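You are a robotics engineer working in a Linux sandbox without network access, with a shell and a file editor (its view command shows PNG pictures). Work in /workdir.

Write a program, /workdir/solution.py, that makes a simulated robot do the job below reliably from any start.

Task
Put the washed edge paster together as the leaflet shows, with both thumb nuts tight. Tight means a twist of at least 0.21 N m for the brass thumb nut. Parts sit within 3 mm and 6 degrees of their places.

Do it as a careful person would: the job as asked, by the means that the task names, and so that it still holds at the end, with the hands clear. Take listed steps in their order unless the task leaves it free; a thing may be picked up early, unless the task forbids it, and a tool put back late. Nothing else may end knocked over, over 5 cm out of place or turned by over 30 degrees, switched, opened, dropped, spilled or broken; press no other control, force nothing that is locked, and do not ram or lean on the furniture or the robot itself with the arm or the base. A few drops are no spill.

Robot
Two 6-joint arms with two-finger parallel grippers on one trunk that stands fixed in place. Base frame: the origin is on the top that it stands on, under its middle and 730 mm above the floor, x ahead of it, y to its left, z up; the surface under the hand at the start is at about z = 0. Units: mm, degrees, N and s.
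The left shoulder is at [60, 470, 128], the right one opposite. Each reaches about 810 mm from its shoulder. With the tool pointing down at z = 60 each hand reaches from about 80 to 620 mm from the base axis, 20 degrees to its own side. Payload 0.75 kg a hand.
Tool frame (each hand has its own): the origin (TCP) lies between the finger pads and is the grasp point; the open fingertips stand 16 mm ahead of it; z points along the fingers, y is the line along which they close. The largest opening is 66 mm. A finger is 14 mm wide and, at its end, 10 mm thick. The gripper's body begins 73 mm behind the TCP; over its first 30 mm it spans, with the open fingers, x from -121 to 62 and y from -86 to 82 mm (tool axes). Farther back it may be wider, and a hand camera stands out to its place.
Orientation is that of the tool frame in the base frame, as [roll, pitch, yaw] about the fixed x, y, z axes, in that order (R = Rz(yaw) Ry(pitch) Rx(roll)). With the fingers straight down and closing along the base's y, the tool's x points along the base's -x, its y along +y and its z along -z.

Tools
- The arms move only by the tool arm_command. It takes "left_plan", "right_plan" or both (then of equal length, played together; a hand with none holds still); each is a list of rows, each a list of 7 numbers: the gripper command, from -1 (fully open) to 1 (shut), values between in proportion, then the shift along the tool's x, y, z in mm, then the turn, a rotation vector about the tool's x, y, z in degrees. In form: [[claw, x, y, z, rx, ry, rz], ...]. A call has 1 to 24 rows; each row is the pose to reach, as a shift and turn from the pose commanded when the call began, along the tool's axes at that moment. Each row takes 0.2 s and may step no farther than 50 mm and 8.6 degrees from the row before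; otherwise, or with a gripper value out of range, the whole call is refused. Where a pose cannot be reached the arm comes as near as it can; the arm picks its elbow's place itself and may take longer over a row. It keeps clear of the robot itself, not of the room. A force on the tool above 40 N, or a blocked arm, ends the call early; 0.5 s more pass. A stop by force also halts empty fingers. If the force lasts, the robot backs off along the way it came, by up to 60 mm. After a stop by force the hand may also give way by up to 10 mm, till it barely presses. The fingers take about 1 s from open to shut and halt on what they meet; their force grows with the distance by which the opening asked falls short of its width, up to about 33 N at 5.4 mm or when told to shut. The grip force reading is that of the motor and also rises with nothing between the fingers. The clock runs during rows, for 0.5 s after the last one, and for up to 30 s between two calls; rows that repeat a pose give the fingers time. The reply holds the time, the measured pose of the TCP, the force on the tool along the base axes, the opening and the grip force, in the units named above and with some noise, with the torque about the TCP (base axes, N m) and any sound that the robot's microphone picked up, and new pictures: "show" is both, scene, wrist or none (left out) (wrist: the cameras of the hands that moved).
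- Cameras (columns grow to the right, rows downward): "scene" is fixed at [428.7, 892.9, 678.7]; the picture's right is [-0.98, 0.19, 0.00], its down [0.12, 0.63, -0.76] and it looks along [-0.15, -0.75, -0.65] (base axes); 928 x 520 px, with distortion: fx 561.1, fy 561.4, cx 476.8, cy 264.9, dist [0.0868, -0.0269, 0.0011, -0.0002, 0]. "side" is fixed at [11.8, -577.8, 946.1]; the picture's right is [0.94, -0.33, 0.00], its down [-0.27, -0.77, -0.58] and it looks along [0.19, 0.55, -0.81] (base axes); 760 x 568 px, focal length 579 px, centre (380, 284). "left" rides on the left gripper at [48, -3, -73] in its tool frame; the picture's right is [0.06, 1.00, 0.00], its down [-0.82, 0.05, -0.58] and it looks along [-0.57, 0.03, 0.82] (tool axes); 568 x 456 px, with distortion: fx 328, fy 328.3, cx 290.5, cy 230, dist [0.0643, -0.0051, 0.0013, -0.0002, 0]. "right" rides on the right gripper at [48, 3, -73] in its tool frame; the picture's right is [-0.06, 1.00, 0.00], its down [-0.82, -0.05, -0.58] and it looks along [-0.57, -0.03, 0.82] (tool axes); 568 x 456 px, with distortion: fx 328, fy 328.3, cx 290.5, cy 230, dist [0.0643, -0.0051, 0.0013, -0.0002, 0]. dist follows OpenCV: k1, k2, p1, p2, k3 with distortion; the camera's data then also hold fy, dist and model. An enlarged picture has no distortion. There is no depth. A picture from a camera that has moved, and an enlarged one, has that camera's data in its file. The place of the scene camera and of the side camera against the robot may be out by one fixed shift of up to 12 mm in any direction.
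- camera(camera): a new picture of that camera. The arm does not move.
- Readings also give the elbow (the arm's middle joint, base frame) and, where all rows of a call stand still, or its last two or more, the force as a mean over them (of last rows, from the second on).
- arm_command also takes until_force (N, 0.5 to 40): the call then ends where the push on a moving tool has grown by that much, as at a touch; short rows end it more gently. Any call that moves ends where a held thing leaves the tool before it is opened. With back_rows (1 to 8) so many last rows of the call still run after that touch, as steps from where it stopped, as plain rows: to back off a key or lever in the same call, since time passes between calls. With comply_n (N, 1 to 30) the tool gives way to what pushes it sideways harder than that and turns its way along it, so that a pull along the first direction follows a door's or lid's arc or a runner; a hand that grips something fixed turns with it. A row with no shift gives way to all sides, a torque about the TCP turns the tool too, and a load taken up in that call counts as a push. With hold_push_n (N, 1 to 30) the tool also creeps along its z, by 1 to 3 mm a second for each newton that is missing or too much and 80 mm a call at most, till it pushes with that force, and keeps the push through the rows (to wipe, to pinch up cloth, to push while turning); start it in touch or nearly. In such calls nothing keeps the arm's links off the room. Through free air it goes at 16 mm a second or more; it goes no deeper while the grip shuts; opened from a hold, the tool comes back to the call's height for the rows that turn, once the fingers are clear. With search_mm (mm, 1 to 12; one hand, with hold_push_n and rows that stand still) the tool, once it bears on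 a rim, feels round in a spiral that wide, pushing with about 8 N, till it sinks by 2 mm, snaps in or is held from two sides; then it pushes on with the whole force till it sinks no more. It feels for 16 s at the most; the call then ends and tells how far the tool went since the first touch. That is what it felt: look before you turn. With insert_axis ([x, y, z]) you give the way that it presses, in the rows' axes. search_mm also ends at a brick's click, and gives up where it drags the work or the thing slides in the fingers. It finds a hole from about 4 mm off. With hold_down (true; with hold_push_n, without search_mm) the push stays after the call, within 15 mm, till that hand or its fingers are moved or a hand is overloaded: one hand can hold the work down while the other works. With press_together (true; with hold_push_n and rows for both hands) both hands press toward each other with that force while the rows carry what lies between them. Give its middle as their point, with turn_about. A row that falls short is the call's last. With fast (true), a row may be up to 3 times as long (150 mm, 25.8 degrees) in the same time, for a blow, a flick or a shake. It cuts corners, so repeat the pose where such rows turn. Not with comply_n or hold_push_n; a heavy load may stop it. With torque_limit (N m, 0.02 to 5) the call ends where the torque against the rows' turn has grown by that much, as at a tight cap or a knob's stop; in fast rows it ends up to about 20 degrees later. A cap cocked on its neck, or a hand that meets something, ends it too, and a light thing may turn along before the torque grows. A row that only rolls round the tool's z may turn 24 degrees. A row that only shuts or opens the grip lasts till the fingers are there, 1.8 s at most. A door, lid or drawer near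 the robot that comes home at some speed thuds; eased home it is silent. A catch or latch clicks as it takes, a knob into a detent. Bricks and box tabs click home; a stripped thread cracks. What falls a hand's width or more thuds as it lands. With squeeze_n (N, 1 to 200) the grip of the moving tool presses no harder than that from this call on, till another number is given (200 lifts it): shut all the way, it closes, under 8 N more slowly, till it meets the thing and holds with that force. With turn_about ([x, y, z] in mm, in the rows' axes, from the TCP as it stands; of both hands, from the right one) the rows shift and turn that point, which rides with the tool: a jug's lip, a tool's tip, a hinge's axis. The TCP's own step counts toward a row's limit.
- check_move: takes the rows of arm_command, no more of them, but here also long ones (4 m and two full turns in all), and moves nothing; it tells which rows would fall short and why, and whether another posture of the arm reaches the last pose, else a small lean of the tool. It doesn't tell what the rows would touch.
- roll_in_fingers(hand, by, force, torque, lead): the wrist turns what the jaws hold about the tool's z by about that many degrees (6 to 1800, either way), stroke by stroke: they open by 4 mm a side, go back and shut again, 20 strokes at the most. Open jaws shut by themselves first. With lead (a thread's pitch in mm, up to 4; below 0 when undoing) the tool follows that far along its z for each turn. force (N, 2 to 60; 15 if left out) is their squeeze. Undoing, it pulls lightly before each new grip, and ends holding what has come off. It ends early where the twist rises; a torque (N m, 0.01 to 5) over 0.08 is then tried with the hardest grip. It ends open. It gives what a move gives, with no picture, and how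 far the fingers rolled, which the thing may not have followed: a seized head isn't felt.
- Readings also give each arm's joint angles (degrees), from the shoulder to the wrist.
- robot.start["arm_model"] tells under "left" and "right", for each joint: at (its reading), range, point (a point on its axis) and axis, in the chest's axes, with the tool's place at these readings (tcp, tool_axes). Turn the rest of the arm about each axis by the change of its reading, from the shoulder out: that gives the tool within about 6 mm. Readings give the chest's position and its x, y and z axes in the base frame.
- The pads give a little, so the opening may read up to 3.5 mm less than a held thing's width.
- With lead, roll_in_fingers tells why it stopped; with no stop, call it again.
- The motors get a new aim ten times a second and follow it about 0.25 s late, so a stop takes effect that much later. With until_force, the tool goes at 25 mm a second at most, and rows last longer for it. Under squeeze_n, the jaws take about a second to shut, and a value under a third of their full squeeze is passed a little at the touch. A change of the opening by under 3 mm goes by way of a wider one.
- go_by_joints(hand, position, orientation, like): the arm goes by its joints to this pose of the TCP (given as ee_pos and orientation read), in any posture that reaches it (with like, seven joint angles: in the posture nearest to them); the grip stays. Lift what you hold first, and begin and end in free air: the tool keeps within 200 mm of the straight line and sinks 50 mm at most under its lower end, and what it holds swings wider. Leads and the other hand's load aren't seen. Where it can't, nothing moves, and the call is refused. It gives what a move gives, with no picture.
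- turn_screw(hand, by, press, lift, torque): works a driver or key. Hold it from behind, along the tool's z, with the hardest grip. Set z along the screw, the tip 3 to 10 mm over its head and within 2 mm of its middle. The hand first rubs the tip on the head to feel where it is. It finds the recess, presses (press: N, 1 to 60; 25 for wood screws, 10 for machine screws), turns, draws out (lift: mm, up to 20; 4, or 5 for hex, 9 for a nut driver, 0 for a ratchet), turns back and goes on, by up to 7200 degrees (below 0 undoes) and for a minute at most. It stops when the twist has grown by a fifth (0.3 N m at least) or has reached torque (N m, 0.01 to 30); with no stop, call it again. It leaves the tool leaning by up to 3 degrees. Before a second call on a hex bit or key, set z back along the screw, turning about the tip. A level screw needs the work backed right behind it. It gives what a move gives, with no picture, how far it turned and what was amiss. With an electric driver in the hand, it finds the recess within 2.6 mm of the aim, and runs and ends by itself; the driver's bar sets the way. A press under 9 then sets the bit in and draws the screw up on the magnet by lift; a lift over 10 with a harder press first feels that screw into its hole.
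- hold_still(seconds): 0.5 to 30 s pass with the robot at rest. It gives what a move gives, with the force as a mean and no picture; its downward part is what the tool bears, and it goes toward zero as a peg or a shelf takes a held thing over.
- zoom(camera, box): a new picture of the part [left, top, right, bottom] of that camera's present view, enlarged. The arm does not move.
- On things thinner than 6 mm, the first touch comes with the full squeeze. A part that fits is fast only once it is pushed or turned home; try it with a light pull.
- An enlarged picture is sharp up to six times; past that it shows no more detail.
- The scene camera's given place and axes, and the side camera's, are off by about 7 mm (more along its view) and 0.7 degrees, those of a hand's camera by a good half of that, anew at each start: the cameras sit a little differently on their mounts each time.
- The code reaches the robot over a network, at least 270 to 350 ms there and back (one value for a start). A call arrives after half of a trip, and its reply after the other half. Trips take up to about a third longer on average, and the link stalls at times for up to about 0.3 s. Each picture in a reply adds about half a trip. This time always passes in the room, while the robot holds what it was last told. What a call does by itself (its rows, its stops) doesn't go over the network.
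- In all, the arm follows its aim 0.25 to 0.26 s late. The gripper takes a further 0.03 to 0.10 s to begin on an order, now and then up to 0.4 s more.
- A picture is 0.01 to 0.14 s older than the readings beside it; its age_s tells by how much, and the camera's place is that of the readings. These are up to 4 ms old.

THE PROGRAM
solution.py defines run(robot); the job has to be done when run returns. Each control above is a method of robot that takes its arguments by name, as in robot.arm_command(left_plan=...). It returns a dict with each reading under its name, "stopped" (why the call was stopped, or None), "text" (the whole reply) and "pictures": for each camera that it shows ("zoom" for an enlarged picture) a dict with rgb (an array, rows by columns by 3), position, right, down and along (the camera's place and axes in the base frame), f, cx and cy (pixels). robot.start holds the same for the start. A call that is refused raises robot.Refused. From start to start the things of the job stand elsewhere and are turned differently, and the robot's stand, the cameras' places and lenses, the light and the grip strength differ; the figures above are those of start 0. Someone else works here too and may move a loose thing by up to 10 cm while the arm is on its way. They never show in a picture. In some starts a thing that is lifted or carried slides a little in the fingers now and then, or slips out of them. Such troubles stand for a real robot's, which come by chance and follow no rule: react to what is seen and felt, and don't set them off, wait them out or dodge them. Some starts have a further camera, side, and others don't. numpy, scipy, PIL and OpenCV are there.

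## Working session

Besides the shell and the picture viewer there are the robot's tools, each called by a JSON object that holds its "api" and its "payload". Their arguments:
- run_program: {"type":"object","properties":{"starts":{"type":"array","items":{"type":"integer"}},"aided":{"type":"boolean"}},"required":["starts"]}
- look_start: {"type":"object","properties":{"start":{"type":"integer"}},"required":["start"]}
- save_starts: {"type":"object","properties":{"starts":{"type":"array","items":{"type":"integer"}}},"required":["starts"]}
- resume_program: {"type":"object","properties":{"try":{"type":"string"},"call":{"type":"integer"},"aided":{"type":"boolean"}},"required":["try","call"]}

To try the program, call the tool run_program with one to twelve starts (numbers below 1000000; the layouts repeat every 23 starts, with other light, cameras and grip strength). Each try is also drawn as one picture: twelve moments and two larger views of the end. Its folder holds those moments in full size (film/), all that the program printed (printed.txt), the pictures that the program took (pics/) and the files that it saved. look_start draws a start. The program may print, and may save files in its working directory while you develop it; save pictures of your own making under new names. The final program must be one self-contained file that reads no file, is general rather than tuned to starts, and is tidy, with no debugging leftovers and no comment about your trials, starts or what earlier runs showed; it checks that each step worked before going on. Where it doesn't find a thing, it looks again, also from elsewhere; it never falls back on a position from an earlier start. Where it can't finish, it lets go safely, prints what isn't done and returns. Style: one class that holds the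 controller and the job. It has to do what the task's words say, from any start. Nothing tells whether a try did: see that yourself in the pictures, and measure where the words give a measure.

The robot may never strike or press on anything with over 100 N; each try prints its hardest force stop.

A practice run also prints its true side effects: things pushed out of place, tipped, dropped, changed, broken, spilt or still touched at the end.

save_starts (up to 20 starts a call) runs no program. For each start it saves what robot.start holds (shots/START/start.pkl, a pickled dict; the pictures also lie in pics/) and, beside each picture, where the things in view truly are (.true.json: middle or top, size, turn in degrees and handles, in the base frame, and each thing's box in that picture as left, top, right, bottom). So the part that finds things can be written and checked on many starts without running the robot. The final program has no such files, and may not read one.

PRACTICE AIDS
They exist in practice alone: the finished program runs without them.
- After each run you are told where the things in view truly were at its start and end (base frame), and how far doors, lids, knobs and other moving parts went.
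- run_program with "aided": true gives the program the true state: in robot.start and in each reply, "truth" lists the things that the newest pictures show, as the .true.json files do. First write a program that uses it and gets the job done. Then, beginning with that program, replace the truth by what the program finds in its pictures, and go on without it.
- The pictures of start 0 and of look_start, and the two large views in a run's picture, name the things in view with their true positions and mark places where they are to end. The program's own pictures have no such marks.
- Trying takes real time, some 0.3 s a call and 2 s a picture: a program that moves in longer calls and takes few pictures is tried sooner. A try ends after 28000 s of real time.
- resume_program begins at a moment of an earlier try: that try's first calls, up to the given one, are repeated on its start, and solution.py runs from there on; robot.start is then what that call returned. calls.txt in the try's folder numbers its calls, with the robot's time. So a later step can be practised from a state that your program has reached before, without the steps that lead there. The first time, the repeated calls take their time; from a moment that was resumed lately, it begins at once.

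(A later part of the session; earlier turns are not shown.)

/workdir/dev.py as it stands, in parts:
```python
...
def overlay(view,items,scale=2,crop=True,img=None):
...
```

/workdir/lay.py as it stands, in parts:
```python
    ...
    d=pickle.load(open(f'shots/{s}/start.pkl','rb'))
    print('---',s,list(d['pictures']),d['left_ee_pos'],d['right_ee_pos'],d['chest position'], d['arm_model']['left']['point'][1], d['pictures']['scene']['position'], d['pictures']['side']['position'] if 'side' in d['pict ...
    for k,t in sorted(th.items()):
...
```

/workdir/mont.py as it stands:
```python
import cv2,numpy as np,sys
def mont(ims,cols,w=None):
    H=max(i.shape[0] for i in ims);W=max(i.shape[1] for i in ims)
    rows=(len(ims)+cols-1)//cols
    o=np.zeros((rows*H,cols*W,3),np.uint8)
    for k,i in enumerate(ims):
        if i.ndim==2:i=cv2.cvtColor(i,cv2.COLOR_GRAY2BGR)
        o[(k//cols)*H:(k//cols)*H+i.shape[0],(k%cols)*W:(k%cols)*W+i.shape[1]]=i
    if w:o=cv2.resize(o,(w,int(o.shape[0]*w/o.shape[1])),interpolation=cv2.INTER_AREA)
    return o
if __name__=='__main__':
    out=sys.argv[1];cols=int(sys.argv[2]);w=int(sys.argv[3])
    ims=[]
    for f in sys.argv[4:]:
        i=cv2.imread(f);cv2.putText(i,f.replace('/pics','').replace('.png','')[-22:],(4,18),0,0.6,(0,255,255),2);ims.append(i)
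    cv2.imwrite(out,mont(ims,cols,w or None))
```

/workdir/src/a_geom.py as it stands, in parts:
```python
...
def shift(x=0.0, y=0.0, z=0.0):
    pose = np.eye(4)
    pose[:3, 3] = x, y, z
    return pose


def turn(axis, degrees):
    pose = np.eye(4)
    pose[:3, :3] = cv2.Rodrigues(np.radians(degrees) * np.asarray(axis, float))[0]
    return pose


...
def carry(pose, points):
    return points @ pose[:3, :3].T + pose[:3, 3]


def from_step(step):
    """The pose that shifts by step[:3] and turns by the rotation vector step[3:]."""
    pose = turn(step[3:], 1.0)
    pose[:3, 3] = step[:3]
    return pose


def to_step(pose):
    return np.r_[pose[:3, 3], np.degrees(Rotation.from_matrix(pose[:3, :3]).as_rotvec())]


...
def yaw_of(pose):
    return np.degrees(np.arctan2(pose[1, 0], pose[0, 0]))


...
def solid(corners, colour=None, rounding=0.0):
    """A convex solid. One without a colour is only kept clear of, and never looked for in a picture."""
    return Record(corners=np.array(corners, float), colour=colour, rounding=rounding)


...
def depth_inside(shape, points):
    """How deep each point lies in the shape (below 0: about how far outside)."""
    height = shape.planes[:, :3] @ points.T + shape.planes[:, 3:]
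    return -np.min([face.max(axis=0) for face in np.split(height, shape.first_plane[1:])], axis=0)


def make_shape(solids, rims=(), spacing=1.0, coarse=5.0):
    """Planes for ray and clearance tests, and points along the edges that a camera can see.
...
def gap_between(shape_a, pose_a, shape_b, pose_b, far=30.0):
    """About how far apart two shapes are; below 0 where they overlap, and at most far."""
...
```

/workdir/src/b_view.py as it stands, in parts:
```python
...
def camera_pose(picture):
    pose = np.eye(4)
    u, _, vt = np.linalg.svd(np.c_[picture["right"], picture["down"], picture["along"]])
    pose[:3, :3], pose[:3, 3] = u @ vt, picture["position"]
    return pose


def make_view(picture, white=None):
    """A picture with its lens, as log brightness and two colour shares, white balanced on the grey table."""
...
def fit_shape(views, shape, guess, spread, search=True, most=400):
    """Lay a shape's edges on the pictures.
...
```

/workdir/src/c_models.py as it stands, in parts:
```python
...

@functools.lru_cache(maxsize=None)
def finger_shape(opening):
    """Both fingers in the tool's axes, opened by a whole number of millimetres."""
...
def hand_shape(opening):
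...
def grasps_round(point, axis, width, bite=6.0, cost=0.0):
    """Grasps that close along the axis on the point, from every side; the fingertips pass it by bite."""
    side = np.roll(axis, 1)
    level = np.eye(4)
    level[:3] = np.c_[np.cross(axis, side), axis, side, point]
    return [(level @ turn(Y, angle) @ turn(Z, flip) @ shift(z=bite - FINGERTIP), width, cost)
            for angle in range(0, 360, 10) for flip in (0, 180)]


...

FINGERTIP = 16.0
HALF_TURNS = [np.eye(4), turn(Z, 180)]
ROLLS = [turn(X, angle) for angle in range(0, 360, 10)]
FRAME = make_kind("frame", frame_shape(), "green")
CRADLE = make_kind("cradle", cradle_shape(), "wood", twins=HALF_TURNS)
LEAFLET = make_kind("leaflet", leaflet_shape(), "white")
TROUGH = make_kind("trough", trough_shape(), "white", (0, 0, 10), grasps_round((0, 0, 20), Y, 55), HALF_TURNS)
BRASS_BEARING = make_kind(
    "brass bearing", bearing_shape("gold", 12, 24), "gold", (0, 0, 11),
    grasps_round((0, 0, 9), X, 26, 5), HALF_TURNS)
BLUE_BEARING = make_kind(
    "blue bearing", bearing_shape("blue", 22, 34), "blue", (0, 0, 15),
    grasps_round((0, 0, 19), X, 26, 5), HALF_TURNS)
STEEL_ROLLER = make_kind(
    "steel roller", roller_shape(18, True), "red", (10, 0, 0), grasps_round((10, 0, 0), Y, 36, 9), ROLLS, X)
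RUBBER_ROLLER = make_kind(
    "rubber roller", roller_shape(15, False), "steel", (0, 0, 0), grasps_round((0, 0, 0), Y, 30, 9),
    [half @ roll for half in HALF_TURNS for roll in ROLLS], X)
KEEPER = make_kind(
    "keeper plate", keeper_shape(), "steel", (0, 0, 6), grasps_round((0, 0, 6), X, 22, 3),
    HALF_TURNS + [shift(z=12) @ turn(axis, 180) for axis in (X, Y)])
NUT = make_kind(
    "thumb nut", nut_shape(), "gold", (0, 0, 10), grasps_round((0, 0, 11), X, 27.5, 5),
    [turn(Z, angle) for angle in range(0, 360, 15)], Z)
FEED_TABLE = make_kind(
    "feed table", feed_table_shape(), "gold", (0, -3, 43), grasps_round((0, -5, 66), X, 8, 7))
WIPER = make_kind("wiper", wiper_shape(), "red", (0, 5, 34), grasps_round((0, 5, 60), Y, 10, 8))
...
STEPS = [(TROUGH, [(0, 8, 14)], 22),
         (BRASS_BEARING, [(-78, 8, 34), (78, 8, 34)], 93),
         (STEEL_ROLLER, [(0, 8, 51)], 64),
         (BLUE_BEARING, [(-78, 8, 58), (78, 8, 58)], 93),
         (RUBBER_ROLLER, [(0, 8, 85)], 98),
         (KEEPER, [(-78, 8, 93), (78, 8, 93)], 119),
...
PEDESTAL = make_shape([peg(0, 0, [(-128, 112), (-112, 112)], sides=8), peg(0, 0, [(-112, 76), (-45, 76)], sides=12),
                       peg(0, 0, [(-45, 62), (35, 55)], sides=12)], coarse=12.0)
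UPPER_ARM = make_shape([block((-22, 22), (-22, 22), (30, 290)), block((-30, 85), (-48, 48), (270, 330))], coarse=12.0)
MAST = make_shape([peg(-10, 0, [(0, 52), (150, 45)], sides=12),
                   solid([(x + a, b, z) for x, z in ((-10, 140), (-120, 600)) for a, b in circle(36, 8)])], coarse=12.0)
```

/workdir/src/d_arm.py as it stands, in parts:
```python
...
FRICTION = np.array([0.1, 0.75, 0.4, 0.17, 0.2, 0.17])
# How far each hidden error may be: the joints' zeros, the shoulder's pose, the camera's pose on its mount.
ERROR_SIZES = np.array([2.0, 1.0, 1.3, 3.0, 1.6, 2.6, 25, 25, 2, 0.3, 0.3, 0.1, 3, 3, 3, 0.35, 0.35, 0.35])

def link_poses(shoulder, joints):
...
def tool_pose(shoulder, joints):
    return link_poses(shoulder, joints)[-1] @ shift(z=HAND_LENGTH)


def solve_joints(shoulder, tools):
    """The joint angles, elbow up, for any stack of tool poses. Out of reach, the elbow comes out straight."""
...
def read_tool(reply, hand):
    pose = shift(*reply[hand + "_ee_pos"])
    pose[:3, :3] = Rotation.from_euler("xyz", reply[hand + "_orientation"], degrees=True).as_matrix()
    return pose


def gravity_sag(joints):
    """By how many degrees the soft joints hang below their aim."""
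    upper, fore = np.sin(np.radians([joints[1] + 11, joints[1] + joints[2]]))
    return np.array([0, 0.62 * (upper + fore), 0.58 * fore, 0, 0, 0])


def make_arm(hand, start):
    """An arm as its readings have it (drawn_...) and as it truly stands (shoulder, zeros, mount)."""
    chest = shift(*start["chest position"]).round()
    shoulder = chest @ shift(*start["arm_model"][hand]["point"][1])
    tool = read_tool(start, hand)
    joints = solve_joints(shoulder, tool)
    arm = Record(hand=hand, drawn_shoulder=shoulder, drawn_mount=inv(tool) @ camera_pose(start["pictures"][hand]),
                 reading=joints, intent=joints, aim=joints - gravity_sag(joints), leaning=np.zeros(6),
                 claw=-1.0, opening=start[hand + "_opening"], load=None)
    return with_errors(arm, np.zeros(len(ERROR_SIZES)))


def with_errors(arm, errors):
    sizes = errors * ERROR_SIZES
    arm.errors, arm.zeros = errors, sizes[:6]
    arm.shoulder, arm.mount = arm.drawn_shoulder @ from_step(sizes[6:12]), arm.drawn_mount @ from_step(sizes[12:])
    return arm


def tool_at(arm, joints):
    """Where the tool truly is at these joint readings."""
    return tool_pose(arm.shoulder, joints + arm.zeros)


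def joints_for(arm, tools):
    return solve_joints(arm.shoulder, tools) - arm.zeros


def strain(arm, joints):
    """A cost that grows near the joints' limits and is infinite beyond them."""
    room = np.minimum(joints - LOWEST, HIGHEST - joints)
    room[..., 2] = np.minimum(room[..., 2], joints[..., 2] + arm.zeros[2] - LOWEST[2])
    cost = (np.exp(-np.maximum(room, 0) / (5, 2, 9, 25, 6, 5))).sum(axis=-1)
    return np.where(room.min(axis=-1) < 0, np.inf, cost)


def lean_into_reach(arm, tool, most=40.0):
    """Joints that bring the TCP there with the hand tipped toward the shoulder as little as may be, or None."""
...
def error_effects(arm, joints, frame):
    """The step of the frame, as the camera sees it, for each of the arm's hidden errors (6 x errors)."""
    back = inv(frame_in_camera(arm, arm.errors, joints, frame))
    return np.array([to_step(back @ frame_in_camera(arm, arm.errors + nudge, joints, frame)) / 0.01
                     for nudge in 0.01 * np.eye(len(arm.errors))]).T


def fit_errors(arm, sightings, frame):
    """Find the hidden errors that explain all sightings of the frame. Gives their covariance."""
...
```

```bash
cd /workdir && python3 - <<'EOF'
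s=open('src/c_models.py').read()
a=s.index("@functools.lru_cache");b=s.index("@functools.lru_cache(maxsize=None)\ndef hand_shape")
s=s[:a]+'''def open_tips_shape():
    """The outline of the wide open fingertips, exact as the hand's own camera sees it."""
    corners = ((8.5, 33.1, 16), (-1.4, 32.6, 16), (-1.4, 33.1, 16), (18.1, 52, -30), (-16.3, 36.3, -30))
    shape = make_shape([solid([(x, side * y, z) for x, y, z in corners], "black") for side in (-1, 1)], spacing=0.5)
    shape.edge = Record(**{name: rows[shape.edge.point[:, 2] > -29] for name, rows in vars(shape.edge).items()})
    return shape


@functools.lru_cache(maxsize=None)
def finger_shape(opening):
    """Both fingers in the tool's axes, opened by a whole number of millimetres."""
    wedge = ((FINGERTIP, (-1.5, 8.5), (0, 1.2)), (-47, (-26, 28), (4.7, 26.5)), (-59, (-27, 28), (5.7, 26.5)),
             (-74, (-22, 22), (6.5, 26.5)))
    return make_shape([solid([(x, side * (opening / 2 + y), z) for z, xs, ys in wedge for x in xs for y in ys])
                       for side in (-1, 1)])


'''+s[b:]
s=s.replace("shift(z=bite - FINGERTIP)","shift(-PAD_MIDDLE, 0, bite - FINGERTIP)")
s=s.replace("FINGERTIP = 16.0\n","FINGERTIP, PAD_MIDDLE = 16.0, 2.5\n")
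s+="OPEN_TIPS = open_tips_shape()\n"
open('src/c_models.py','w').write(s)

s=open('src/d_arm.py').read()
s=s.replace("the shoulder's pose, the camera's pose on its mount.","the shoulder's pose, the hand's pose on the wrist.")
s=s.replace("0.3, 0.3, 0.1, 3, 3, 3, 0.35, 0.35, 0.35])","0.3, 0.3, 0.1, 1.5, 1.5, 1.5, 0.3, 0.3, 0.3])")
s=s.replace('''(drawn_...) and as it truly stands (shoulder, zeros, mount)."""''','''(drawn_...) and as it truly stands (shoulder, zeros, tip, mount)."""''')
s=s.replace('''    arm = Record(hand=hand, drawn_shoulder=shoulder, drawn_mount=inv(tool) @ camera_pose(start["pictures"][hand]),
''','''    mount = inv(tool) @ camera_pose(start["pictures"][hand])
    arm = Record(hand=hand, drawn_shoulder=shoulder, drawn_mount=mount, mount=mount,
''')
s=s.replace("arm.shoulder, arm.mount = arm.drawn_shoulder @ from_step(sizes[6:12]), arm.drawn_mount @ from_step(sizes[12:])","arm.shoulder, arm.tip = arm.drawn_shoulder @ from_step(sizes[6:12]), from_step(sizes[12:])")
s=s.replace("return tool_pose(arm.shoulder, joints + arm.zeros)","return tool_pose(arm.shoulder, joints + arm.zeros) @ arm.tip")
s=s.replace("return solve_joints(arm.shoulder, tools) - arm.zeros","return solve_joints(arm.shoulder, tools @ inv(arm.tip)) - arm.zeros")
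open('src/d_arm.py','w').write(s)

s=open('src/b_view.py').read()
s+='''

def spread_of(millimetres, degrees, axes=np.eye(4)):
    """A spread (6 x 6) for shifts along and turns about the given axes, which are a pose in the shape's own."""
    spread = np.zeros((6, 6))
    spread[:3, :3] = spread[3:, 3:] = axes[:3, :3]
    spread[:3, 3:] = np.radians(np.cross(axes[:3, 3], axes[:3, :3].T).T)
    return spread * np.r_[np.broadcast_to(millimetres, 3), np.broadcast_to(degrees, 3)]


def root_of(covariance):
    sizes, directions = np.linalg.eigh(covariance)
    return directions * np.sqrt(np.maximum(sizes, 1e-9))
'''
open('src/b_view.py','w').write(s)
EOF
cat > src/e_plan.py <<'EOF'


# ---------------------------------------------------------------- planning

WIDE_OPEN = 66
CRUISE_HEIGHT = 140.0


def raised(pose, height):
    return shift(z=height) @ pose


def lowest_point(shape, pose):
    return (shape.corners @ pose[2, :3]).min() + pose[2, 3]


def gap_to(obstacles, shape, pose, far=30.0):
    return min([gap_between(shape, pose, *obstacle, far) for obstacle in obstacles], default=far)


def own_gap(arm, joints, shape, pose):
    """The gap between a shape that this arm carries and its own upper arm."""
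    return gap_between(shape, pose, UPPER_ARM, link_poses(arm.shoulder, joints + arm.zeros)[1])


def ways_to_hold(kind, pose):
    """The grasps that come from above and keep off the table: their indices, their twins' and the tool's poses."""
    tools = pose @ kind.twins[:, None] @ kind.grasps
    tilts = np.degrees(np.arccos(np.clip(-tools[..., 2, 2], -1, 1)))
    twins, grasps = np.nonzero((tilts < 67) & (np.abs(tools[..., 2, 1]) < 0.45))
    tools = tools[twins, grasps]
    floor = np.array([lowest_point(hand_shape(approach_opening(kind, grasp)), tool)
                      for grasp, tool in zip(grasps, tools)])
    costs = (tilts[twins, grasps] / 30) ** 2 + (tools[:, 2, 1] / 0.2) ** 2 + np.exp(-floor / 1.0) + (
        0.5 * kind.costs[grasps])
    keep = floor > 0.3
    return Record(grasps=grasps[keep], twins=twins[keep], tools=tools[keep], costs=costs[keep])


def approach_opening(kind, grasp):
    return int(min(kind.widths[grasp] + 14, WIDE_OPEN))


def release_opening(kind, grasp):
    return int(min(kind.widths[grasp] + 5, WIDE_OPEN))


def reach_costs(arm, tools, stroke):
    """The strain of holding the tool there and of lifting it straight up by stroke."""
    return (strain(arm, joints_for(arm, tools)) + strain(arm, joints_for(arm, shift(z=stroke) @ tools))) / 2


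def room_cost(arm, tool, opening, obstacles, least):
    """A cost for coming down on this tool pose near the obstacles; infinite where the gap falls under least."""
    hand, gap = hand_shape(opening), 30.0
    for height in (0, 12, 30, 60, 100):
        joints = lean_into_reach(arm, raised(tool, height))
        if joints is None:
            return np.inf
        pose = tool_at(arm, joints)
        gap = min(gap, gap_to(obstacles, hand, pose, 15.0), own_gap(arm, joints, hand, pose) - 15)
        if gap < least:
            return np.inf
    return 1.5 * np.exp(-(gap - least) / 3)


def make_stop(arm, kind, pose, obstacles, stroke=10.0, seat=False):
    """A place where an arm may take or leave a part, with the cost of each way to hold it there."""
    ways = ways_to_hold(kind, pose)
    return Record(arm=arm, kind=kind, pose=pose, obstacles=obstacles, seat=seat, ways=ways, known={},
                  bounds=ways.costs + reach_costs(arm, ways.tools, stroke))


def best_way(stop, grasp):
    """The least cost of this grasp at the stop, and the pose of the part (one of its twins) that goes with it."""
    if grasp not in stop.known:
        kind, best = stop.kind, (np.inf, None)
        opening = (release_opening if stop.seat else approach_opening)(kind, grasp)
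        rows = np.flatnonzero(stop.ways.grasps == grasp)
        if gap_between(hand_shape(release_opening(kind, grasp)), kind.grasps[grasp], kind.shape, np.eye(4)) > 0.8:
            for row in rows[np.argsort(stop.bounds[rows])]:
                if stop.bounds[row] >= best[0]:
                    break
                cost = stop.bounds[row] + room_cost(stop.arm, stop.ways.tools[row], opening, stop.obstacles,
                                                    0.7 if stop.seat else 2.0)
                if cost < best[0]:
                    best = cost, stop.pose @ kind.twins[stop.ways.twins[row]]
        stop.known[grasp] = best
    return stop.known[grasp]


def least_bounds(stop):
    bounds = np.full(len(stop.kind.grasps), np.inf)
    np.minimum.at(bounds, stop.ways.grasps, stop.bounds)
    return bounds


def best_move(source, target):
    """The best grasp to take a part from one stop to another with the same arm, or None."""
    bounds, best = least_bounds(source) + least_bounds(target), None
    for grasp in np.argsort(bounds):
        if bounds[grasp] >= (best.cost if best else np.inf):
            break
        take_cost, take = best_way(source, grasp)
        leave_cost, leave = best_way(target, grasp) if take is not None else (np.inf, None)
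        if take_cost + leave_cost < (best.cost if best else np.inf):
            best = Record(arm=source.arm, grasp=grasp, take=take, leave=leave, cost=take_cost + leave_cost,
                          seat=target.seat)
    return best


def grasp_costs(stop):
    return np.array([best_way(stop, grasp)[0] if np.isfinite(bound) else np.inf
                     for grasp, bound in enumerate(least_bounds(stop))])


def free_spots(kind, obstacles):
    """Places on the table between the arms where the part may be put down."""
    spots = np.array([(x, y, 0.0) for x in range(70, 520, 30) for y in range(-330, 331, 30)])
    room = np.full(len(spots), 60.0)
    for shape, pose in obstacles:
        for height in (3, 20):
            room = np.minimum(room, -depth_inside(shape, carry(inv(pose), spots + height * Z)))
    return spots[room > min(np.sort(kind.shape.high - kind.shape.low)[1] / 2 + 15, 50)]


def relay_moves(sources, targets, obstacles):
    """The first move of the best way by a stop on the table, for a change of hand or of the side that is up."""
    kind = sources[0].kind
    first, last = ([grasp_costs(stop) for stop in stops] for stops in (sources, targets))
    spots, options = free_spots(kind, obstacles), []
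    places = np.array([shift(*spot) @ turn(Z, yaw) for spot in spots for yaw in range(0, 360, 20)])
    for rest in kind.rests:
        rest = shift(*-carry(rest, kind.centre) * (1, 1, 0)) @ rest
        ways = ways_to_hold(kind, rest)
        totals = np.full((2, len(places)), np.inf)
        for total, stops, costs in zip(totals, (sources, targets), (first, last)):
            for stop, cost in zip(stops, costs):
                there = cost[ways.grasps] + ways.costs
                rows = [row for row in np.argsort(there)[:40] if np.isfinite(there[row])]
                if rows:
                    reach = reach_costs(stop.arm, places[:, None] @ ways.tools[rows], 10.0)
                    np.minimum(total, (there[rows] + reach).min(axis=1), out=total)
        bounds = totals.sum(axis=0)
        options += [(bounds[i], places[i] @ rest) for i in np.argsort(bounds)[:600] if np.isfinite(bounds[i])]
    best, tried = None, 0
    for bound, pose in sorted(options, key=lambda option: option[0]):
        if best and (bound >= best.cost or tried > 12):
            break
        gap = gap_to(obstacles, kind.shape, pose)
        if gap < 14:
            continue
        tried += 1
        stops = [make_stop(source.arm, kind, pose, obstacles) for source in sources]
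        there = cheapest(best_move(source, stop) for source, stop in zip(sources, stops))
        onward = there and cheapest(best_move(stop, target) for stop, target in zip(stops, targets))
        if onward:
            there.cost += onward.cost + 2 * np.exp(-(gap - 14) / 6)
            best = cheapest([best, there])
    return best


def cheapest(moves):
    return min((move for move in moves if move), key=lambda move: move.cost, default=None)


def between(start, end, step=6.0):
    count = int(np.abs(end - start).max() / step) + 1
    return [start + (end - start) * (k + 1) / count for k in range(count)]


def carried_shapes(arm, joints):
    tool = tool_at(arm, joints)
    shapes = [(hand_shape(round(arm.opening)), tool)]
    return shapes + [(arm.load.kind.shape, tool @ arm.load.in_hand)] if arm.load else shapes


def underside(arm, joints):
    return min(lowest_point(*carried) for carried in carried_shapes(arm, joints))


def climb(arm, joints, height):
    """A path straight up from these joints until the hand and its load are all above this height."""
    path, tool = [joints], tool_at(arm, joints)
    for rise in np.arange(10.0, 400.0, 10.0):
        if underside(arm, path[-1]) >= height:
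            break
        higher = lean_into_reach(arm, raised(tool, rise))
        if higher is None:
            break
        path.append(higher)
    return path


def path_gap(arm, path, obstacles):
    return min(min(gap_to(obstacles, *carried), own_gap(arm, joints, *carried), underside(arm, joints) - 90)
               for joints in path for carried in carried_shapes(arm, joints))


def find_route(arm, goal, obstacles):
    """A path of joint angles to the goal: up, across above everything on the table, and down."""
    routes = []
    for height, tuck in ((0, 0), (CRUISE_HEIGHT, 0), (180, 0), (180, 0.4), (230, 0.8)):
        up, down = climb(arm, arm.reading, height), climb(arm, goal, height)[::-1]
        corners = [up[-1]] + [end + tuck * (TUCKED - end) * (0, 1, 1, 1, 1, 0) for end in (up[-1], down[0])] + [down[0]]
        across = [joints for start, end in zip(corners, corners[1:]) if np.any(start != end)
                  for joints in between(start, end)]
        gap = path_gap(arm, [up[-1]] + across, obstacles)
        routes.append((gap, up[1:] + across + down[1:]))
        if gap >= (16 if height else 28):
            return routes[-1][1]
    gap, route = max(routes, key=lambda option: option[0])
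    if gap < 4:
        raise RuntimeError(f"the {arm.hand} hand finds no free way")
    return route


TUCKED = np.array([0.0, -20.0, 100.0, 0.0, 90.0, 0.0])


def looking_joints(arm, target, distances, slants, obstacles, floor=165.0):
    """All postures on a grid that put the target in the free, upper middle of the hand's picture."""
    tools = []
    for distance, slant, bearing, roll in itertools.product(distances, slants, range(0, 360, 30), range(0, 360, 30)):
        if slant or not bearing:
            camera = turn(Z, bearing) @ turn(Y, slant) @ shift(z=distance) @ DOWN @ turn(Z, roll) @ turn(X, -14)
            tools.append(shift(*target) @ camera @ inv(arm.mount))
    tools = np.array(tools)
    joints = joints_for(arm, tools)
    hand = hand_shape(WIDE_OPEN)
    return [row for row, tool in zip(joints, tools)
            if strain(arm, row) < 0.9 and tool[2, 2] < -0.5 and lowest_point(hand, tool) > floor
            and gap_to(obstacles, hand, tool) > 25 and own_gap(arm, row, hand, tool) > 25]
EOF
cat > src/g_job.py <<'EOF'


# ---------------------------------------------------------------- the robot and its job

class EdgePasterJob:
    def __init__(self, robot):
        self.robot = robot
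        self.arms = [make_arm(hand, robot.start) for hand in ("left", "right")]
        self.frame = None
        self.things = []

    # ------------------------------------------------------------ moving

    def note(self, reply):
        for arm in self.arms:
            arm.reading = solve_joints(arm.drawn_shoulder, read_tool(reply, arm.hand))
            arm.opening = max(reply[arm.hand + "_opening"], 0.0)
        return reply

    def resume(self, arm):
        """After a call that moved the arm by itself, take its aim to be where it stands."""
        arm.intent, arm.aim, arm.leaning = arm.reading, arm.reading - gravity_sag(arm.reading), np.zeros(6)

    def follow(self, arm, path, pace=30.0, touching=False):
        """Lead the joints along a path, at most pace mm a row, aiming past it by their sag and friction.

        In free air the path starts from the readings. In touch it starts from what was last intended, so that
        the arm keeps pressing."""
        if not touching:
            arm.intent = arm.reading
        aims = [arm.aim]
        for joints in path:
            leaning = np.where(np.abs(joints - arm.intent) > 0.03, np.sign(joints - arm.intent), arm.leaning)
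            slack = (leaning - arm.leaning) * FRICTION
            if np.any(slack) and len(aims) == 1:
                aims.append(aims[-1] + 0.8 * slack)
                slack *= 0.2
            aims.append(aims[-1] + joints - arm.intent + slack + gravity_sag(arm.intent) - gravity_sag(joints))
            arm.intent, arm.leaning = joints, leaning
        aims = paced(arm, np.array(aims), pace)
        for first in range(0, len(aims) - 1, 22):
            back = inv(tool_pose(arm.drawn_shoulder, aims[first]))
            rows = [[arm.claw] + to_step(back @ tool_pose(arm.drawn_shoulder, aim)).tolist()
                    for aim in aims[first + 1:first + 23]]
            reply = self.note(self.robot.arm_command(**{arm.hand + "_plan": rows}, show="none"))
            if reply["stopped"]:
                self.resume(arm)
                raise RuntimeError(f"the {arm.hand} hand was stopped: {reply['stopped']}")
        arm.aim = aims[-1]

    def glide(self, arm, tool, pace=12.0, touching=False):
        """Move the tool in a straight line."""
        start = tool_at(arm, arm.intent if touching else arm.reading)
        step = to_step(inv(start) @ tool)
        count = int(max(np.linalg.norm(step[:3]) / 8, np.linalg.norm(step[3:]) / 6)) + 1
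        path = [lean_into_reach(arm, start @ from_step(step * (k + 1) / count)) for k in range(count)]
        if any(joints is None for joints in path):
            raise RuntimeError(f"the {arm.hand} hand cannot reach there")
        self.follow(arm, path, pace, touching)

    def home_in(self, arm, tool, tolerance, tries=4):
        """Correct by the readings until the tool is within tolerance (mm) of the pose."""
        goal = lean_into_reach(arm, tool)
        if goal is None:
            raise RuntimeError(f"the {arm.hand} hand cannot reach there")
        for _ in range(tries):
            miss = to_step(inv(tool_at(arm, arm.reading)) @ tool_at(arm, goal))
            if np.linalg.norm(miss[:3]) < tolerance and np.linalg.norm(miss[3:]) < tolerance:
                break
            self.glide(arm, tool_at(arm, goal))

    def travel(self, arm, goal):
        if goal is None:
            raise RuntimeError(f"the {arm.hand} hand cannot reach there")
        self.follow(arm, find_route(arm, goal, self.obstacles(arm.load)))

    def set_jaws(self, arm, opening):
        arm.claw = float(np.clip(1 - 2 * opening / WIDE_OPEN, -1, 1))
        self.note(self.robot.arm_command(**{arm.hand + "_plan": [[arm.claw] + [0] * 6]}, show="none"))

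    def park(self, arm):
        if np.abs(arm.reading - TUCKED).max() > 5:
            self.travel(arm, TUCKED)

    def take_turn(self, arm):
        for other in self.arms:
            if other is not arm:
                self.park(other)

    def obstacles(self, *but):
        things = [(thing.kind.shape, thing.pose) for thing in self.things if not any(thing is other for other in but)]
        return things + [(MAST, np.eye(4))] + [(PEDESTAL, arm.shoulder) for arm in self.arms]

    # ------------------------------------------------------------ looking

    def look(self, arm):
        view = make_view(self.robot.camera(camera=arm.hand)["pictures"][arm.hand])
        joints = solve_joints(arm.drawn_shoulder, view.pose @ inv(arm.drawn_mount))
        tool = tool_at(arm, joints)
        if arm.load:
            arm.load.pose = tool @ arm.load.in_hand
        return Record(view=view, joints=joints, tool=tool, camera=tool @ arm.mount,
                      fingers=(finger_shape(round(arm.opening)), tool, 1.5))

    def fit(self, shot, thing, spread, guess=None, search=True):
        screens = [shot.fingers] + [(other.kind.shape, other.pose, 0.7) for other in self.things if other is not thing]
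        return fit_shape([(shot.view, shot.camera, screens)], thing.kind.shape,
                         thing.pose if guess is None else guess, spread, search)

    def find_fingers(self, arm):
        """Learn from the fingertips in the picture how the camera truly sits on the hand."""
        self.set_jaws(arm, WIDE_OPEN)
        view = self.look(arm).view
        fit = fit_shape([(view, arm.drawn_mount, [])], OPEN_TIPS, np.eye(4), spread_of(3.5, 0.3, arm.drawn_mount))
        print(f"{arm.hand} fingers: {fit.support:.2f}")
        if fit.support > 0.5:
            arm.mount = inv(fit.pose) @ arm.drawn_mount

    def calibrate(self, arm):
        """Look at the frame from many sides and learn how the arm truly stands against its readings."""
        self.take_turn(arm)
        frame = self.frame.pose
        postures = np.array(looking_joints(arm, frame[:3, 3] + 30 * Z, (290, 340), (0, 15, 32), self.obstacles()))
        chosen = [postures[np.argmin(strain(arm, postures))]]
        while len(chosen) < 6:
            apart = np.min([np.linalg.norm((postures - other) * (1, 1, 1, 1, 1, 0.3), axis=1) for other in chosen], 0)
            chosen.append(postures[np.argmax(apart)])
        sightings, covariance = [], np.eye(len(arm.errors))
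        while chosen:
            self.travel(arm, chosen.pop(int(np.argmin([np.abs(goal - arm.reading).max() for goal in chosen]))))
            shot = self.look(arm)
            effects = error_effects(arm, shot.joints, frame)
            fit = self.fit(shot, self.frame, root_of(effects @ covariance @ effects.T + np.diag([2] * 3 + [0.2] * 3)))
            print(f"{arm.hand} calibration: {fit.support:.2f}", to_step(inv(frame) @ fit.pose).round(1))
            if fit.support > 0.5:
                sightings.append((shot.joints, inv(shot.camera) @ fit.pose, fit.covariance))
                covariance = fit_errors(arm, sightings, frame)
        return len(sightings) >= 4
EOF
python3 - <<'EOF'
s=open('/workdir/src/e_plan.py').read()
s=s.replace('''def carried_shapes(''','''def paced(arm, path, pace):
    """The path cut into rows of at most pace mm and 7.5 degrees, starting and ending gently."""
    tools = [tool_pose(arm.drawn_shoulder, joints) for joints in path]
    steps = np.array([to_step(inv(a) @ b) for a, b in zip(tools, tools[1:])])
    lengths = np.maximum(np.linalg.norm(steps[:, :3], axis=1) / pace, np.linalg.norm(steps[:, 3:], axis=1) / 7.5)
    lengths[0] = max(lengths[0], 0.5)
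    along = np.r_[0, np.cumsum(lengths + 1e-6)]
    speeds = np.ones(int(along[-1]) + (3 if along[-1] > 3 else 1))
    if along[-1] > 3:
        speeds[[0, 1, -2, -1]] = 0.3, 0.7, 0.7, 0.3
    marks = np.r_[0, np.cumsum(speeds)] * along[-1] / speeds.sum()
    return np.transpose([np.interp(marks, along, column) for column in path.T])


def carried_shapes(''')
open('/workdir/src/e_plan.py','w').write(s)
EOF
cat > t13.py <<'EOF'
exec(open('/workdir/dev.py').read())
NAMES={'trough':TROUGH,'brass bearing':BRASS_BEARING,'blue bearing':BLUE_BEARING,'steel':STEEL_ROLLER,'rubber':RUBBER_ROLLER,'keeper':KEEPER,'thumb':NUT,'feed':FEED_TABLE,'wiper':WIPER,'frame':FRAME,'cradle':CRADLE,'leaflet':LEAFLET}
def thing_of(t):
    for n,k in NAMES.items():
        if n in t['name']:
            R=turn(Z,t['yaw'])
            if k is STEEL_ROLLER and t['centre'][2]<30:R=R@turn(Y,-3.2)
            if k is WIPER and t['centre'][2]<30:R=R@WIPER.rests[1]
            P=shift(*t['centre'])@R@shift(*-k.shape.middle)
            if k in(FRAME,CRADLE,LEAFLET):P[2,3]=0
            return Record(kind=k,pose=P,seat=None)
def truth_things(s):
    out=[]
    for f in glob.glob(f'/workdir/shots/{s}/pics/*.true.json'):
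        for t in json.load(open(f))['things']:
            th=thing_of(t)
            if th and not any(o.kind is th.kind and np.linalg.norm(o.pose[:3,3]-th.pose[:3,3])<5 for o in out):out.append(th)
    return out
if __name__=='__main__':
  for s in map(int,sys.argv[1:]):
    st=pickle.load(open(f'shots/{s}/start.pkl','rb'));job=EdgePasterJob(Record(start=st));job.things=truth_things(s)
    F=[t for t in job.things if t.kind is FRAME][0].pose;line=[];t0=time.time()
    for kind,seats,entry in STEPS:
        for seat in seats:
            P=F@shift(*seat);c=[t for t in job.things if t.kind is kind and t.seat is None]
            if not c: line.append(kind.name[:6]+' none');continue
            th=min(c,key=lambda t:np.linalg.norm(t.pose[:2,3]-P[:2,3]));ob=job.obstacles(th)
            src=[make_stop(a,kind,th.pose,ob) for a in job.arms];tg=[make_stop(a,kind,P,ob,entry-seat[2]+6,True) for a in job.arms]
            m=cheapest(best_move(a,b) for a,b in zip(src,tg));tag=''
            if not m or m.cost>8:
                r=relay_moves(src,tg,ob)
                if r and(not m or r.cost+4<m.cost):m=r;tag='R'
            tilt=lambda P:int(np.degrees(np.arccos(min(1,-(P@kind.grasps[m.grasp])[2,2]))))
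            line.append(kind.name[:5]+(f' {tag}{m.arm.hand[0]}{m.cost:.0f}/{tilt(m.take)}' if m else ' FAIL'))
            th.pose=P;th.seat=seat
    print(s,f'{time.time()-t0:.0f}s',', '.join(line),flush=True)
EOF
(python3 t13.py 0 2 4 6 8 10 12 14 16 18 20 22 > v/p0.txt 2>&1 &) ; python3 t13.py 1 3 5 7 9 11 13 15 17 19 21; sleep 20; cat v/p0.txt
```

```text
1 26s troug l0/0, brass l0/0, brass l0/0, steel r1/0, blue  l0/0, blue  l1/0, rubbe r0/0, keepe r2/0, keepe r1/0, thumb r0/0, thumb r0/0, feed  l0/0, wiper l0/0
3 27s troug r0/0, brass r0/9, brass r5/39, steel r1/3, blue  r0/0, blue  r1/10, rubbe r0/0, keepe r1/0, keepe r2/19, thumb r0/0, thumb r1/0, feed  Rl0/0, wiper Rl0/0
5 31s troug l1/10, brass l0/0, brass r3/30, steel r1/0, blue  r0/9, blue  Rl1/9, rubbe r0/0, keepe r1/0, keepe r1/0, thumb r1/10, thumb r1/0, feed  l1/10, wiper r0/0
7 15s troug l0/0, brass l0/0, brass l0/0, steel r1/3, blue  l0/0, blue  l1/0, rubbe r1/0, keepe l2/9, keepe r1/0, thumb r2/19, thumb r0/0, feed  l0/0, wiper l0/0
9 20s troug l2/19, brass l1/10, brass Rl1/0, steel r1/0, blue  r0/0, blue  Rl1/0, rubbe r0/0, keepe r1/0, keepe r1/0, thumb r1/0, thumb r0/0, feed  r2/20, wiper r0/0
11 6s troug l0/0, brass l0/0, brass l2/19, steel r1/0, blue  l0/0, blue  l2/20, rubbe r0/0, keepe l1/0, keepe r2/20, thumb r1/10, thumb r2/19, feed  l1/10, wiper l0/0
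13 8s troug l0/0, brass l0/0, brass l5/40, steel FAIL, blue  l0/0, blue  l3/30, rubbe r0/0, keepe l1/0, keepe r1/0, thumb l1/9, thumb r0/0, feed  l0/0, wiper l1/10
15 15s troug l0/0, brass l0/0, brass l1/20, steel r1/0, blue  l0/0, blue  l2/20, rubbe r0/0, keepe Rr1/0, keepe r1/0, thumb l0/0, thumb r0/0, feed  l0/0, wiper l1/10
17 15s troug l0/0, brass l1/9, brass l1/9, steel r1/3, blue  l0/0, blue  r1/10, rubbe r0/0, keepe r1/0, keepe r1/0, thumb r0/0, thumb r0/0, feed  l0/10, wiper l0/0
19 13s troug r1/0, brass l1/0, brass l2/19, steel r1/0, blue  r0/9, blue  l2/20, rubbe r1/10, keepe r1/0, keepe r1/0, thumb r0/0, thumb r0/0, feed  l1/19, wiper r0/0
21 11s troug l0/0, brass r0/9, brass l0/0, steel r1/3, blue  l1/0, blue  l1/0, rubbe r0/0, keepe r1/0, keepe r1/10, thumb r0/0, thumb r1/10, feed  l0/0, wiper l0/0
0 42s troug l0/0, brass l0/0, brass l0/0, steel Rr2/0, blue  l0/0, blue  l1/0, rubbe FAIL, keepe l1/0, keepe r2/20, thumb r2/20, thumb r1/10, feed  l0/0, wiper l0/0
2 25s troug l0/0, brass l2/20, brass l0/0, steel r2/13, blue  r0/0, blue  l1/0, rubbe r1/10, keepe r1/0, keepe Rr2/9, thumb r0/0, thumb r2/20, feed  l0/0, wiper r0/0
4 15s troug l0/0, brass l0/0, brass l2/19, steel r1/0, blue  l0/0, blue  l2/20, rubbe r1/10, keepe r1/0, keepe r1/0, thumb r0/0, thumb r0/0, feed  l1/19, wiper l0/0
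6 25s troug l1/0, brass l0/0, brass Rl1/0, steel r1/0, blue  l0/0, blue  Rl1/9, rubbe r0/0, keepe r1/10, keepe r1/0, thumb r1/9, thumb r0/0, feed  l0/0, wiper l1/10
8 17s troug l2/19, brass l0/0, brass Rl1/0, steel r1/3, blue  r0/0, blue  Rl1/0, rubbe r0/0, keepe r1/0, keepe r1/0, thumb r0/0, thumb r0/0, feed  l3/30, wiper FAIL
10 13s troug l1/10, brass l0/0, brass Rl1/0, steel r1/0, blue  r0/0, blue  r3/30, rubbe r0/0, keepe FAIL, keepe r1/0, thumb r0/0, thumb r0/0, feed  l1/10, wiper r1/10
12 16s troug r0/0, brass r1/20, brass r2/20, steel r1/0, blue  l2/30, blue  l3/30, rubbe r0/0, keepe r1/0, keepe r2/20, thumb r0/0, thumb r0/0, feed  Rl1/9, wiper Rl1/0
14 21s troug l1/10, brass Rl1/0, brass l0/0, steel r1/0, blue  r0/0, blue  l1/0, rubbe FAIL, keepe r1/0, keepe r2/19, thumb r0/0, thumb r1/9, feed  l3/30, wiper r0/0
16 23s troug l0/0, brass l0/0, brass l1/9, steel r1/3, blue  l0/0, blue  l1/10, rubbe r0/0, keepe Rr2/9, keepe r1/0, thumb l0/0, thumb r0/0, feed  l0/0, wiper l0/0
```

```bash
cd /workdir && cat >> src/g_job.py <<'EOF'

    def refit_frame(self, shot):
        """Update the frame's pose, and that of the parts in it, from a close picture."""
        flat = shift(*self.frame.pose[:2, 3]) @ turn(Z, yaw_of(self.frame.pose))
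        fit = self.fit(shot, self.frame, spread_of((1.5, 1.5, 1.0), (0.25, 0.25, 0.5)), flat)
        print(f"  frame: {fit.support:.2f} of {fit.count}", to_step(inv(flat) @ fit.pose).round(1))
        if fit.support < 0.45:
            return False
        change = fit.pose @ inv(self.frame.pose)
        for thing in self.things:
            if thing is self.frame or thing.seat:
                thing.pose = change @ thing.pose
        return True

    def refit_loose(self, shot, thing):
        """Update the pose of a part that lies about where it is thought to."""
        level = inv(thing.pose) @ shift(*carry(thing.pose, thing.kind.centre))
        rolls = thing.kind.round_about is X
        fit = self.fit(shot, thing, spread_of((4, 4, 3 if rolls else 1.2), (2, 2, 4) if rolls else (0.6, 0.6, 6), level))
        print(f"  {thing.kind.name}: {fit.support:.2f} of {fit.count}", to_step(inv(thing.pose) @ fit.pose).round(1))
        if fit.support < 0.45:
            return False
        thing.pose = fit.pose
        return True

    def refit_load(self, shot, arm):
        """Update how the part sits between the fingers."""
        thing = arm.load
        pads = inv(thing.in_hand) @ shift(PAD_MIDDLE, 0, FINGERTIP - 4)
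        fit = self.fit(shot, thing, spread_of((2.0, 0.7, 1.5), (0.8, 4.0, 0.8), pads))
        print(f"  held {thing.kind.name}: {fit.support:.2f} of {fit.count}",
              to_step(inv(shot.tool) @ fit.pose @ inv(thing.in_hand)).round(1), arm.opening)
        if fit.support < 0.4:
            return False
        thing.pose, thing.in_hand = fit.pose, inv(shot.tool) @ fit.pose
        return True

    # ------------------------------------------------------------ handling parts

    def plan_move(self, thing, seat, entry):
        """The next move that brings the part toward its seat: straight there, or to a stop on the table."""
        kind, obstacles = thing.kind, self.obstacles(thing)
        sources = [make_stop(arm, kind, thing.pose, obstacles) for arm in self.arms]
        targets = [make_stop(arm, kind, self.frame.pose @ shift(*seat), obstacles, entry - seat[2] + 6, True)
                   for arm in self.arms]
        move = cheapest(best_move(source, target) for source, target in zip(sources, targets))
        if move is None or move.cost > 5:
            relay = relay_moves(sources, targets, obstacles)
            if relay and (move is None or relay.cost + 3 < move.cost):
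                return relay
        return move

    def pick(self, thing, move):
        arm, kind = move.arm, thing.kind
        grasp, width = kind.grasps[move.grasp], kind.widths[move.grasp]
        self.take_turn(arm)
        thing.pose = move.take
        top = carry(thing.pose, kind.shape.corners)[:, 2].max()
        rise = top + 25 - lowest_point(hand_shape(WIDE_OPEN), thing.pose @ grasp)
        if arm.opening < WIDE_OPEN - 2:
            self.set_jaws(arm, WIDE_OPEN)
        self.travel(arm, lean_into_reach(arm, raised(thing.pose @ grasp, rise)))
        if not self.refit_loose(self.look(arm), thing):
            raise RuntimeError(f"the {kind.name} is not where it was")
        tool = thing.pose @ grasp
        self.set_jaws(arm, approach_opening(kind, move.grasp))
        self.home_in(arm, raised(tool, rise - 15), 2.0)
        self.glide(arm, raised(tool, 4))
        self.home_in(arm, tool, 0.9, 3)
        print("  at the part", to_step(inv(tool) @ tool_at(arm, arm.reading)).round(1))
        self.set_jaws(arm, 0)
        print(f"  closed to {arm.opening:.1f} on {width}")
        if not -4.5 < arm.opening - width < 2:
            raise RuntimeError(f"the fingers missed the {kind.name}")
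        miss = to_step(inv(tool_at(arm, arm.reading)) @ tool) * (1, 0, 1, 0, 1, 0)
        thing.in_hand, thing.width, arm.load = from_step(miss) @ inv(grasp), width, thing
        self.glide(arm, raised(tool, 22), 8.0)
        if not self.refit_load(self.look(arm), arm):
            raise RuntimeError(f"the {kind.name} is not in the fingers")

    def load_miss(self, arm, pose):
        """The step, in base axes, from the pose that the load should have to the one that it has."""
        held = tool_at(arm, arm.reading) @ arm.load.in_hand
        return np.r_[held[:3, 3] - pose[:3, 3], to_step(held @ inv(pose))[3:]]

    def bring_load(self, arm, pose, pace=6.0, touching=False):
        self.glide(arm, pose @ inv(arm.load.in_hand), pace, touching)
        miss = self.load_miss(arm, pose)
        print(f"    z {pose[2, 3]:.1f} miss", miss.round(1))
        return miss

    def let_go(self, arm):
        thing = arm.load
        thing.pose = tool_at(arm, arm.reading) @ thing.in_hand
        self.set_jaws(arm, thing.width + 5)
        arm.load = None
        top = carry(thing.pose, thing.kind.shape.corners)[:, 2].max()
        tool = tool_at(arm, arm.reading)
        self.glide(arm, raised(tool, top + 8 - underside(arm, arm.reading)), 6.0)

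    def put_down(self, arm, pose):
        self.travel(arm, lean_into_reach(arm, raised(pose, 30) @ inv(arm.load.in_hand)))
        self.refit_load(self.look(arm), arm)
        for height in (8, 3, -1.5):
            self.bring_load(arm, raised(pose, height))
        self.let_go(arm)

    def insert(self, arm, seat, entry, twin):
        thing = arm.load

        def above(height):
            return self.frame.pose @ shift(seat[0], seat[1], height) @ twin

        self.travel(arm, lean_into_reach(arm, above(entry + 22) @ inv(thing.in_hand)))
        for attempt in range(4):
            self.bring_load(arm, above(entry + 9))
            shot = self.look(arm)
            self.refit_load(shot, arm)
            self.refit_frame(shot)
            for height in (6, 4, 2.5, 1.5):
                miss = self.bring_load(arm, above(entry + height))
                if height < 5 and np.linalg.norm(miss[:2]) < 0.5 and np.linalg.norm(miss[3:]) < 0.6:
                    break
            if self.bring_load(arm, above(entry - 6), 3.0)[2] > 2.5:
                self.bring_load(arm, above(entry + 12), touching=True)
                continue
            self.bring_load(arm, above(seat[2] - 3), 5.0, True)
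            miss = self.load_miss(arm, above(seat[2]))
            if miss[2] < 1.8:
                self.bring_load(arm, above(seat[2] + miss[2]), touching=True)
                self.let_go(arm)
                thing.pose, thing.seat = above(seat[2]), seat
                return
            self.bring_load(arm, above(entry + 12), touching=True)
        raise RuntimeError(f"the {thing.kind.name} does not go in")

    def check_seated(self, arm, thing):
        self.follow(arm, climb(arm, arm.reading, CRUISE_HEIGHT)[1:] or [arm.reading])
        self.set_jaws(arm, WIDE_OPEN)
        shot = self.look(arm)
        self.refit_frame(shot)
        fit = self.fit(shot, thing, spread_of(2.0, 2.0))
        print(f"  seated {thing.kind.name}: {fit.support:.2f} of {fit.count}", to_step(inv(thing.pose) @ fit.pose).round(1))

    def mount_part(self, kind, seat, entry):
        place = self.frame.pose @ shift(*seat)
        thing = min((thing for thing in self.things if thing.kind is kind and not thing.seat),
                    key=lambda thing: np.linalg.norm(thing.pose[:2, 3] - place[:2, 3]))
        while not thing.seat:
            move = self.plan_move(thing, seat, entry)
            print(f"{kind.name}: {move.arm.hand} hand, cost {move.cost:.1f}, to the {'frame' if move.seat else 'table'}")
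            twin = inv(self.frame.pose @ shift(*seat)) @ move.leave
            self.pick(thing, move)
            if move.seat:
                self.insert(move.arm, seat, entry, twin)
                self.check_seated(move.arm, thing)
            else:
                self.put_down(move.arm, move.leave)
EOF
cat > harness.py <<'EOF'
exec(open('/workdir/t13.py').read().split("if __name__")[0])
import traceback
KINDS={k.name:k for k in NAMES.values()}
class Wrap:
    def __init__(s,robot,n=0): s.r=robot;s.start=robot.start;s.Refused=robot.Refused;s.n=n;s.last=None;s.log=open('replies.txt','w');s.truth={}
    def __getattr__(s,name):
        def call(**k):
            r=getattr(s.r,name)(**k);s.n+=1;s.last=r
            h='left' if ('left_plan' in k or k.get('hand')=='left') else 'right'
            if 't' in r: s.log.write(f"{s.n} {name} t={r['t']} {h} pos={r[h+'_ee_pos']} F={r[h+'_wrist_force']} op={r[h+'_opening']} gf={r[h+'_grasp_force']} stop={r['stopped']} "+' '.join(l for l in r['text'].split('\n') if not l.startswith(('t:','left_','right_','chest','left joints','right joints')))+'\n');s.log.flush()
            return r
        return call
_fit=fit_shape;_count=[0]
def fit_shape(views,shape,guess,spread,*a,**k):
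    f=_fit(views,shape,guess,spread,*a,**k)
    if not QUIET[0]:
        v,cam,scr=views[0];b=inv(cam);_count[0]+=1
        im=overlay(v,[(shape,b@f.pose,[(s,b@p,m) for s,p,m in scr])],1.5,False)
        cv2.imwrite(f'fit{_count[0]:03d}.jpg',im);print(f'[{_count[0]}]',end='')
        if KEEP[0]: pickle.dump((dict(rgb=v.rgb,focal=v.focal,centre=v.centre,dist=v.dist,size=v.size,white=v.white),cam,[(name_of(s),p,m) for s,p,m in scr],name_of(shape),guess,spread,f.pose),open(f'fit{_count[0]:03d}.pkl','wb'))
    return f
QUIET=[False];KEEP=[True]
def name_of(shape):
    for k in KINDS.values():
        if k.shape is shape:return k.name
    return 'tips' if shape is OPEN_TIPS else round(2*shape.solids[1].corners[0,1])
def save_state(job,tag):
    th=[{**vars(t),'kind':t.kind.name} for t in job.things]
    arms=[{**vars(a),'load':None if a.load is None else [t is a.load for t in job.things].index(True)} for a in job.arms]
    pickle.dump((th,arms,job.robot.n),open(f'state{job.robot.n}.pkl','wb'));print(f'== call {job.robot.n} {tag}',flush=True)
def load_state(robot,f):
    th,arms,n=pickle.load(open(f,'rb'));job=EdgePasterJob.__new__(EdgePasterJob);job.robot=Wrap(robot,n)
    job.things=[Record(**{**t,'kind':KINDS[t['kind']]}) for t in th];job.frame=[t for t in job.things if t.kind is FRAME][0]
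    job.arms=[Record(**{**a,'load':None if a['load'] is None else job.things[a['load']]}) for a in arms];return job
def layout_of(robot):
    p=np.array(robot.start['left_ee_pos']+robot.start['right_ee_pos']);tr=[t for t in robot.start['truth'] if 'frame' in t['name']][0]
    return min(range(23),key=lambda s:np.linalg.norm([t for t in truth_things(s) if t.kind is FRAME][0].pose[:2,3]-tr['centre'][:2]))
EOF
cat > solution.py <<'EOF'
exec(open('/workdir/harness.py').read())
def run(robot):
    job=EdgePasterJob(Wrap(robot));job.things=truth_things(layout_of(robot));job.frame=[t for t in job.things if t.kind is FRAME][0]
    try:
        for arm in job.arms: job.find_fingers(arm)
        for arm in job.arms: job.calibrate(arm);print(arm.errors*ERROR_SIZES)
        save_state(job,'calibrated')
        for kind,seats,entry in STEPS[:6]:
            for seat in seats:
                job.mount_part(kind,seat,entry);save_state(job,kind.name)
    except Exception: traceback.print_exc()
EOF
```

```text
(no output)
```

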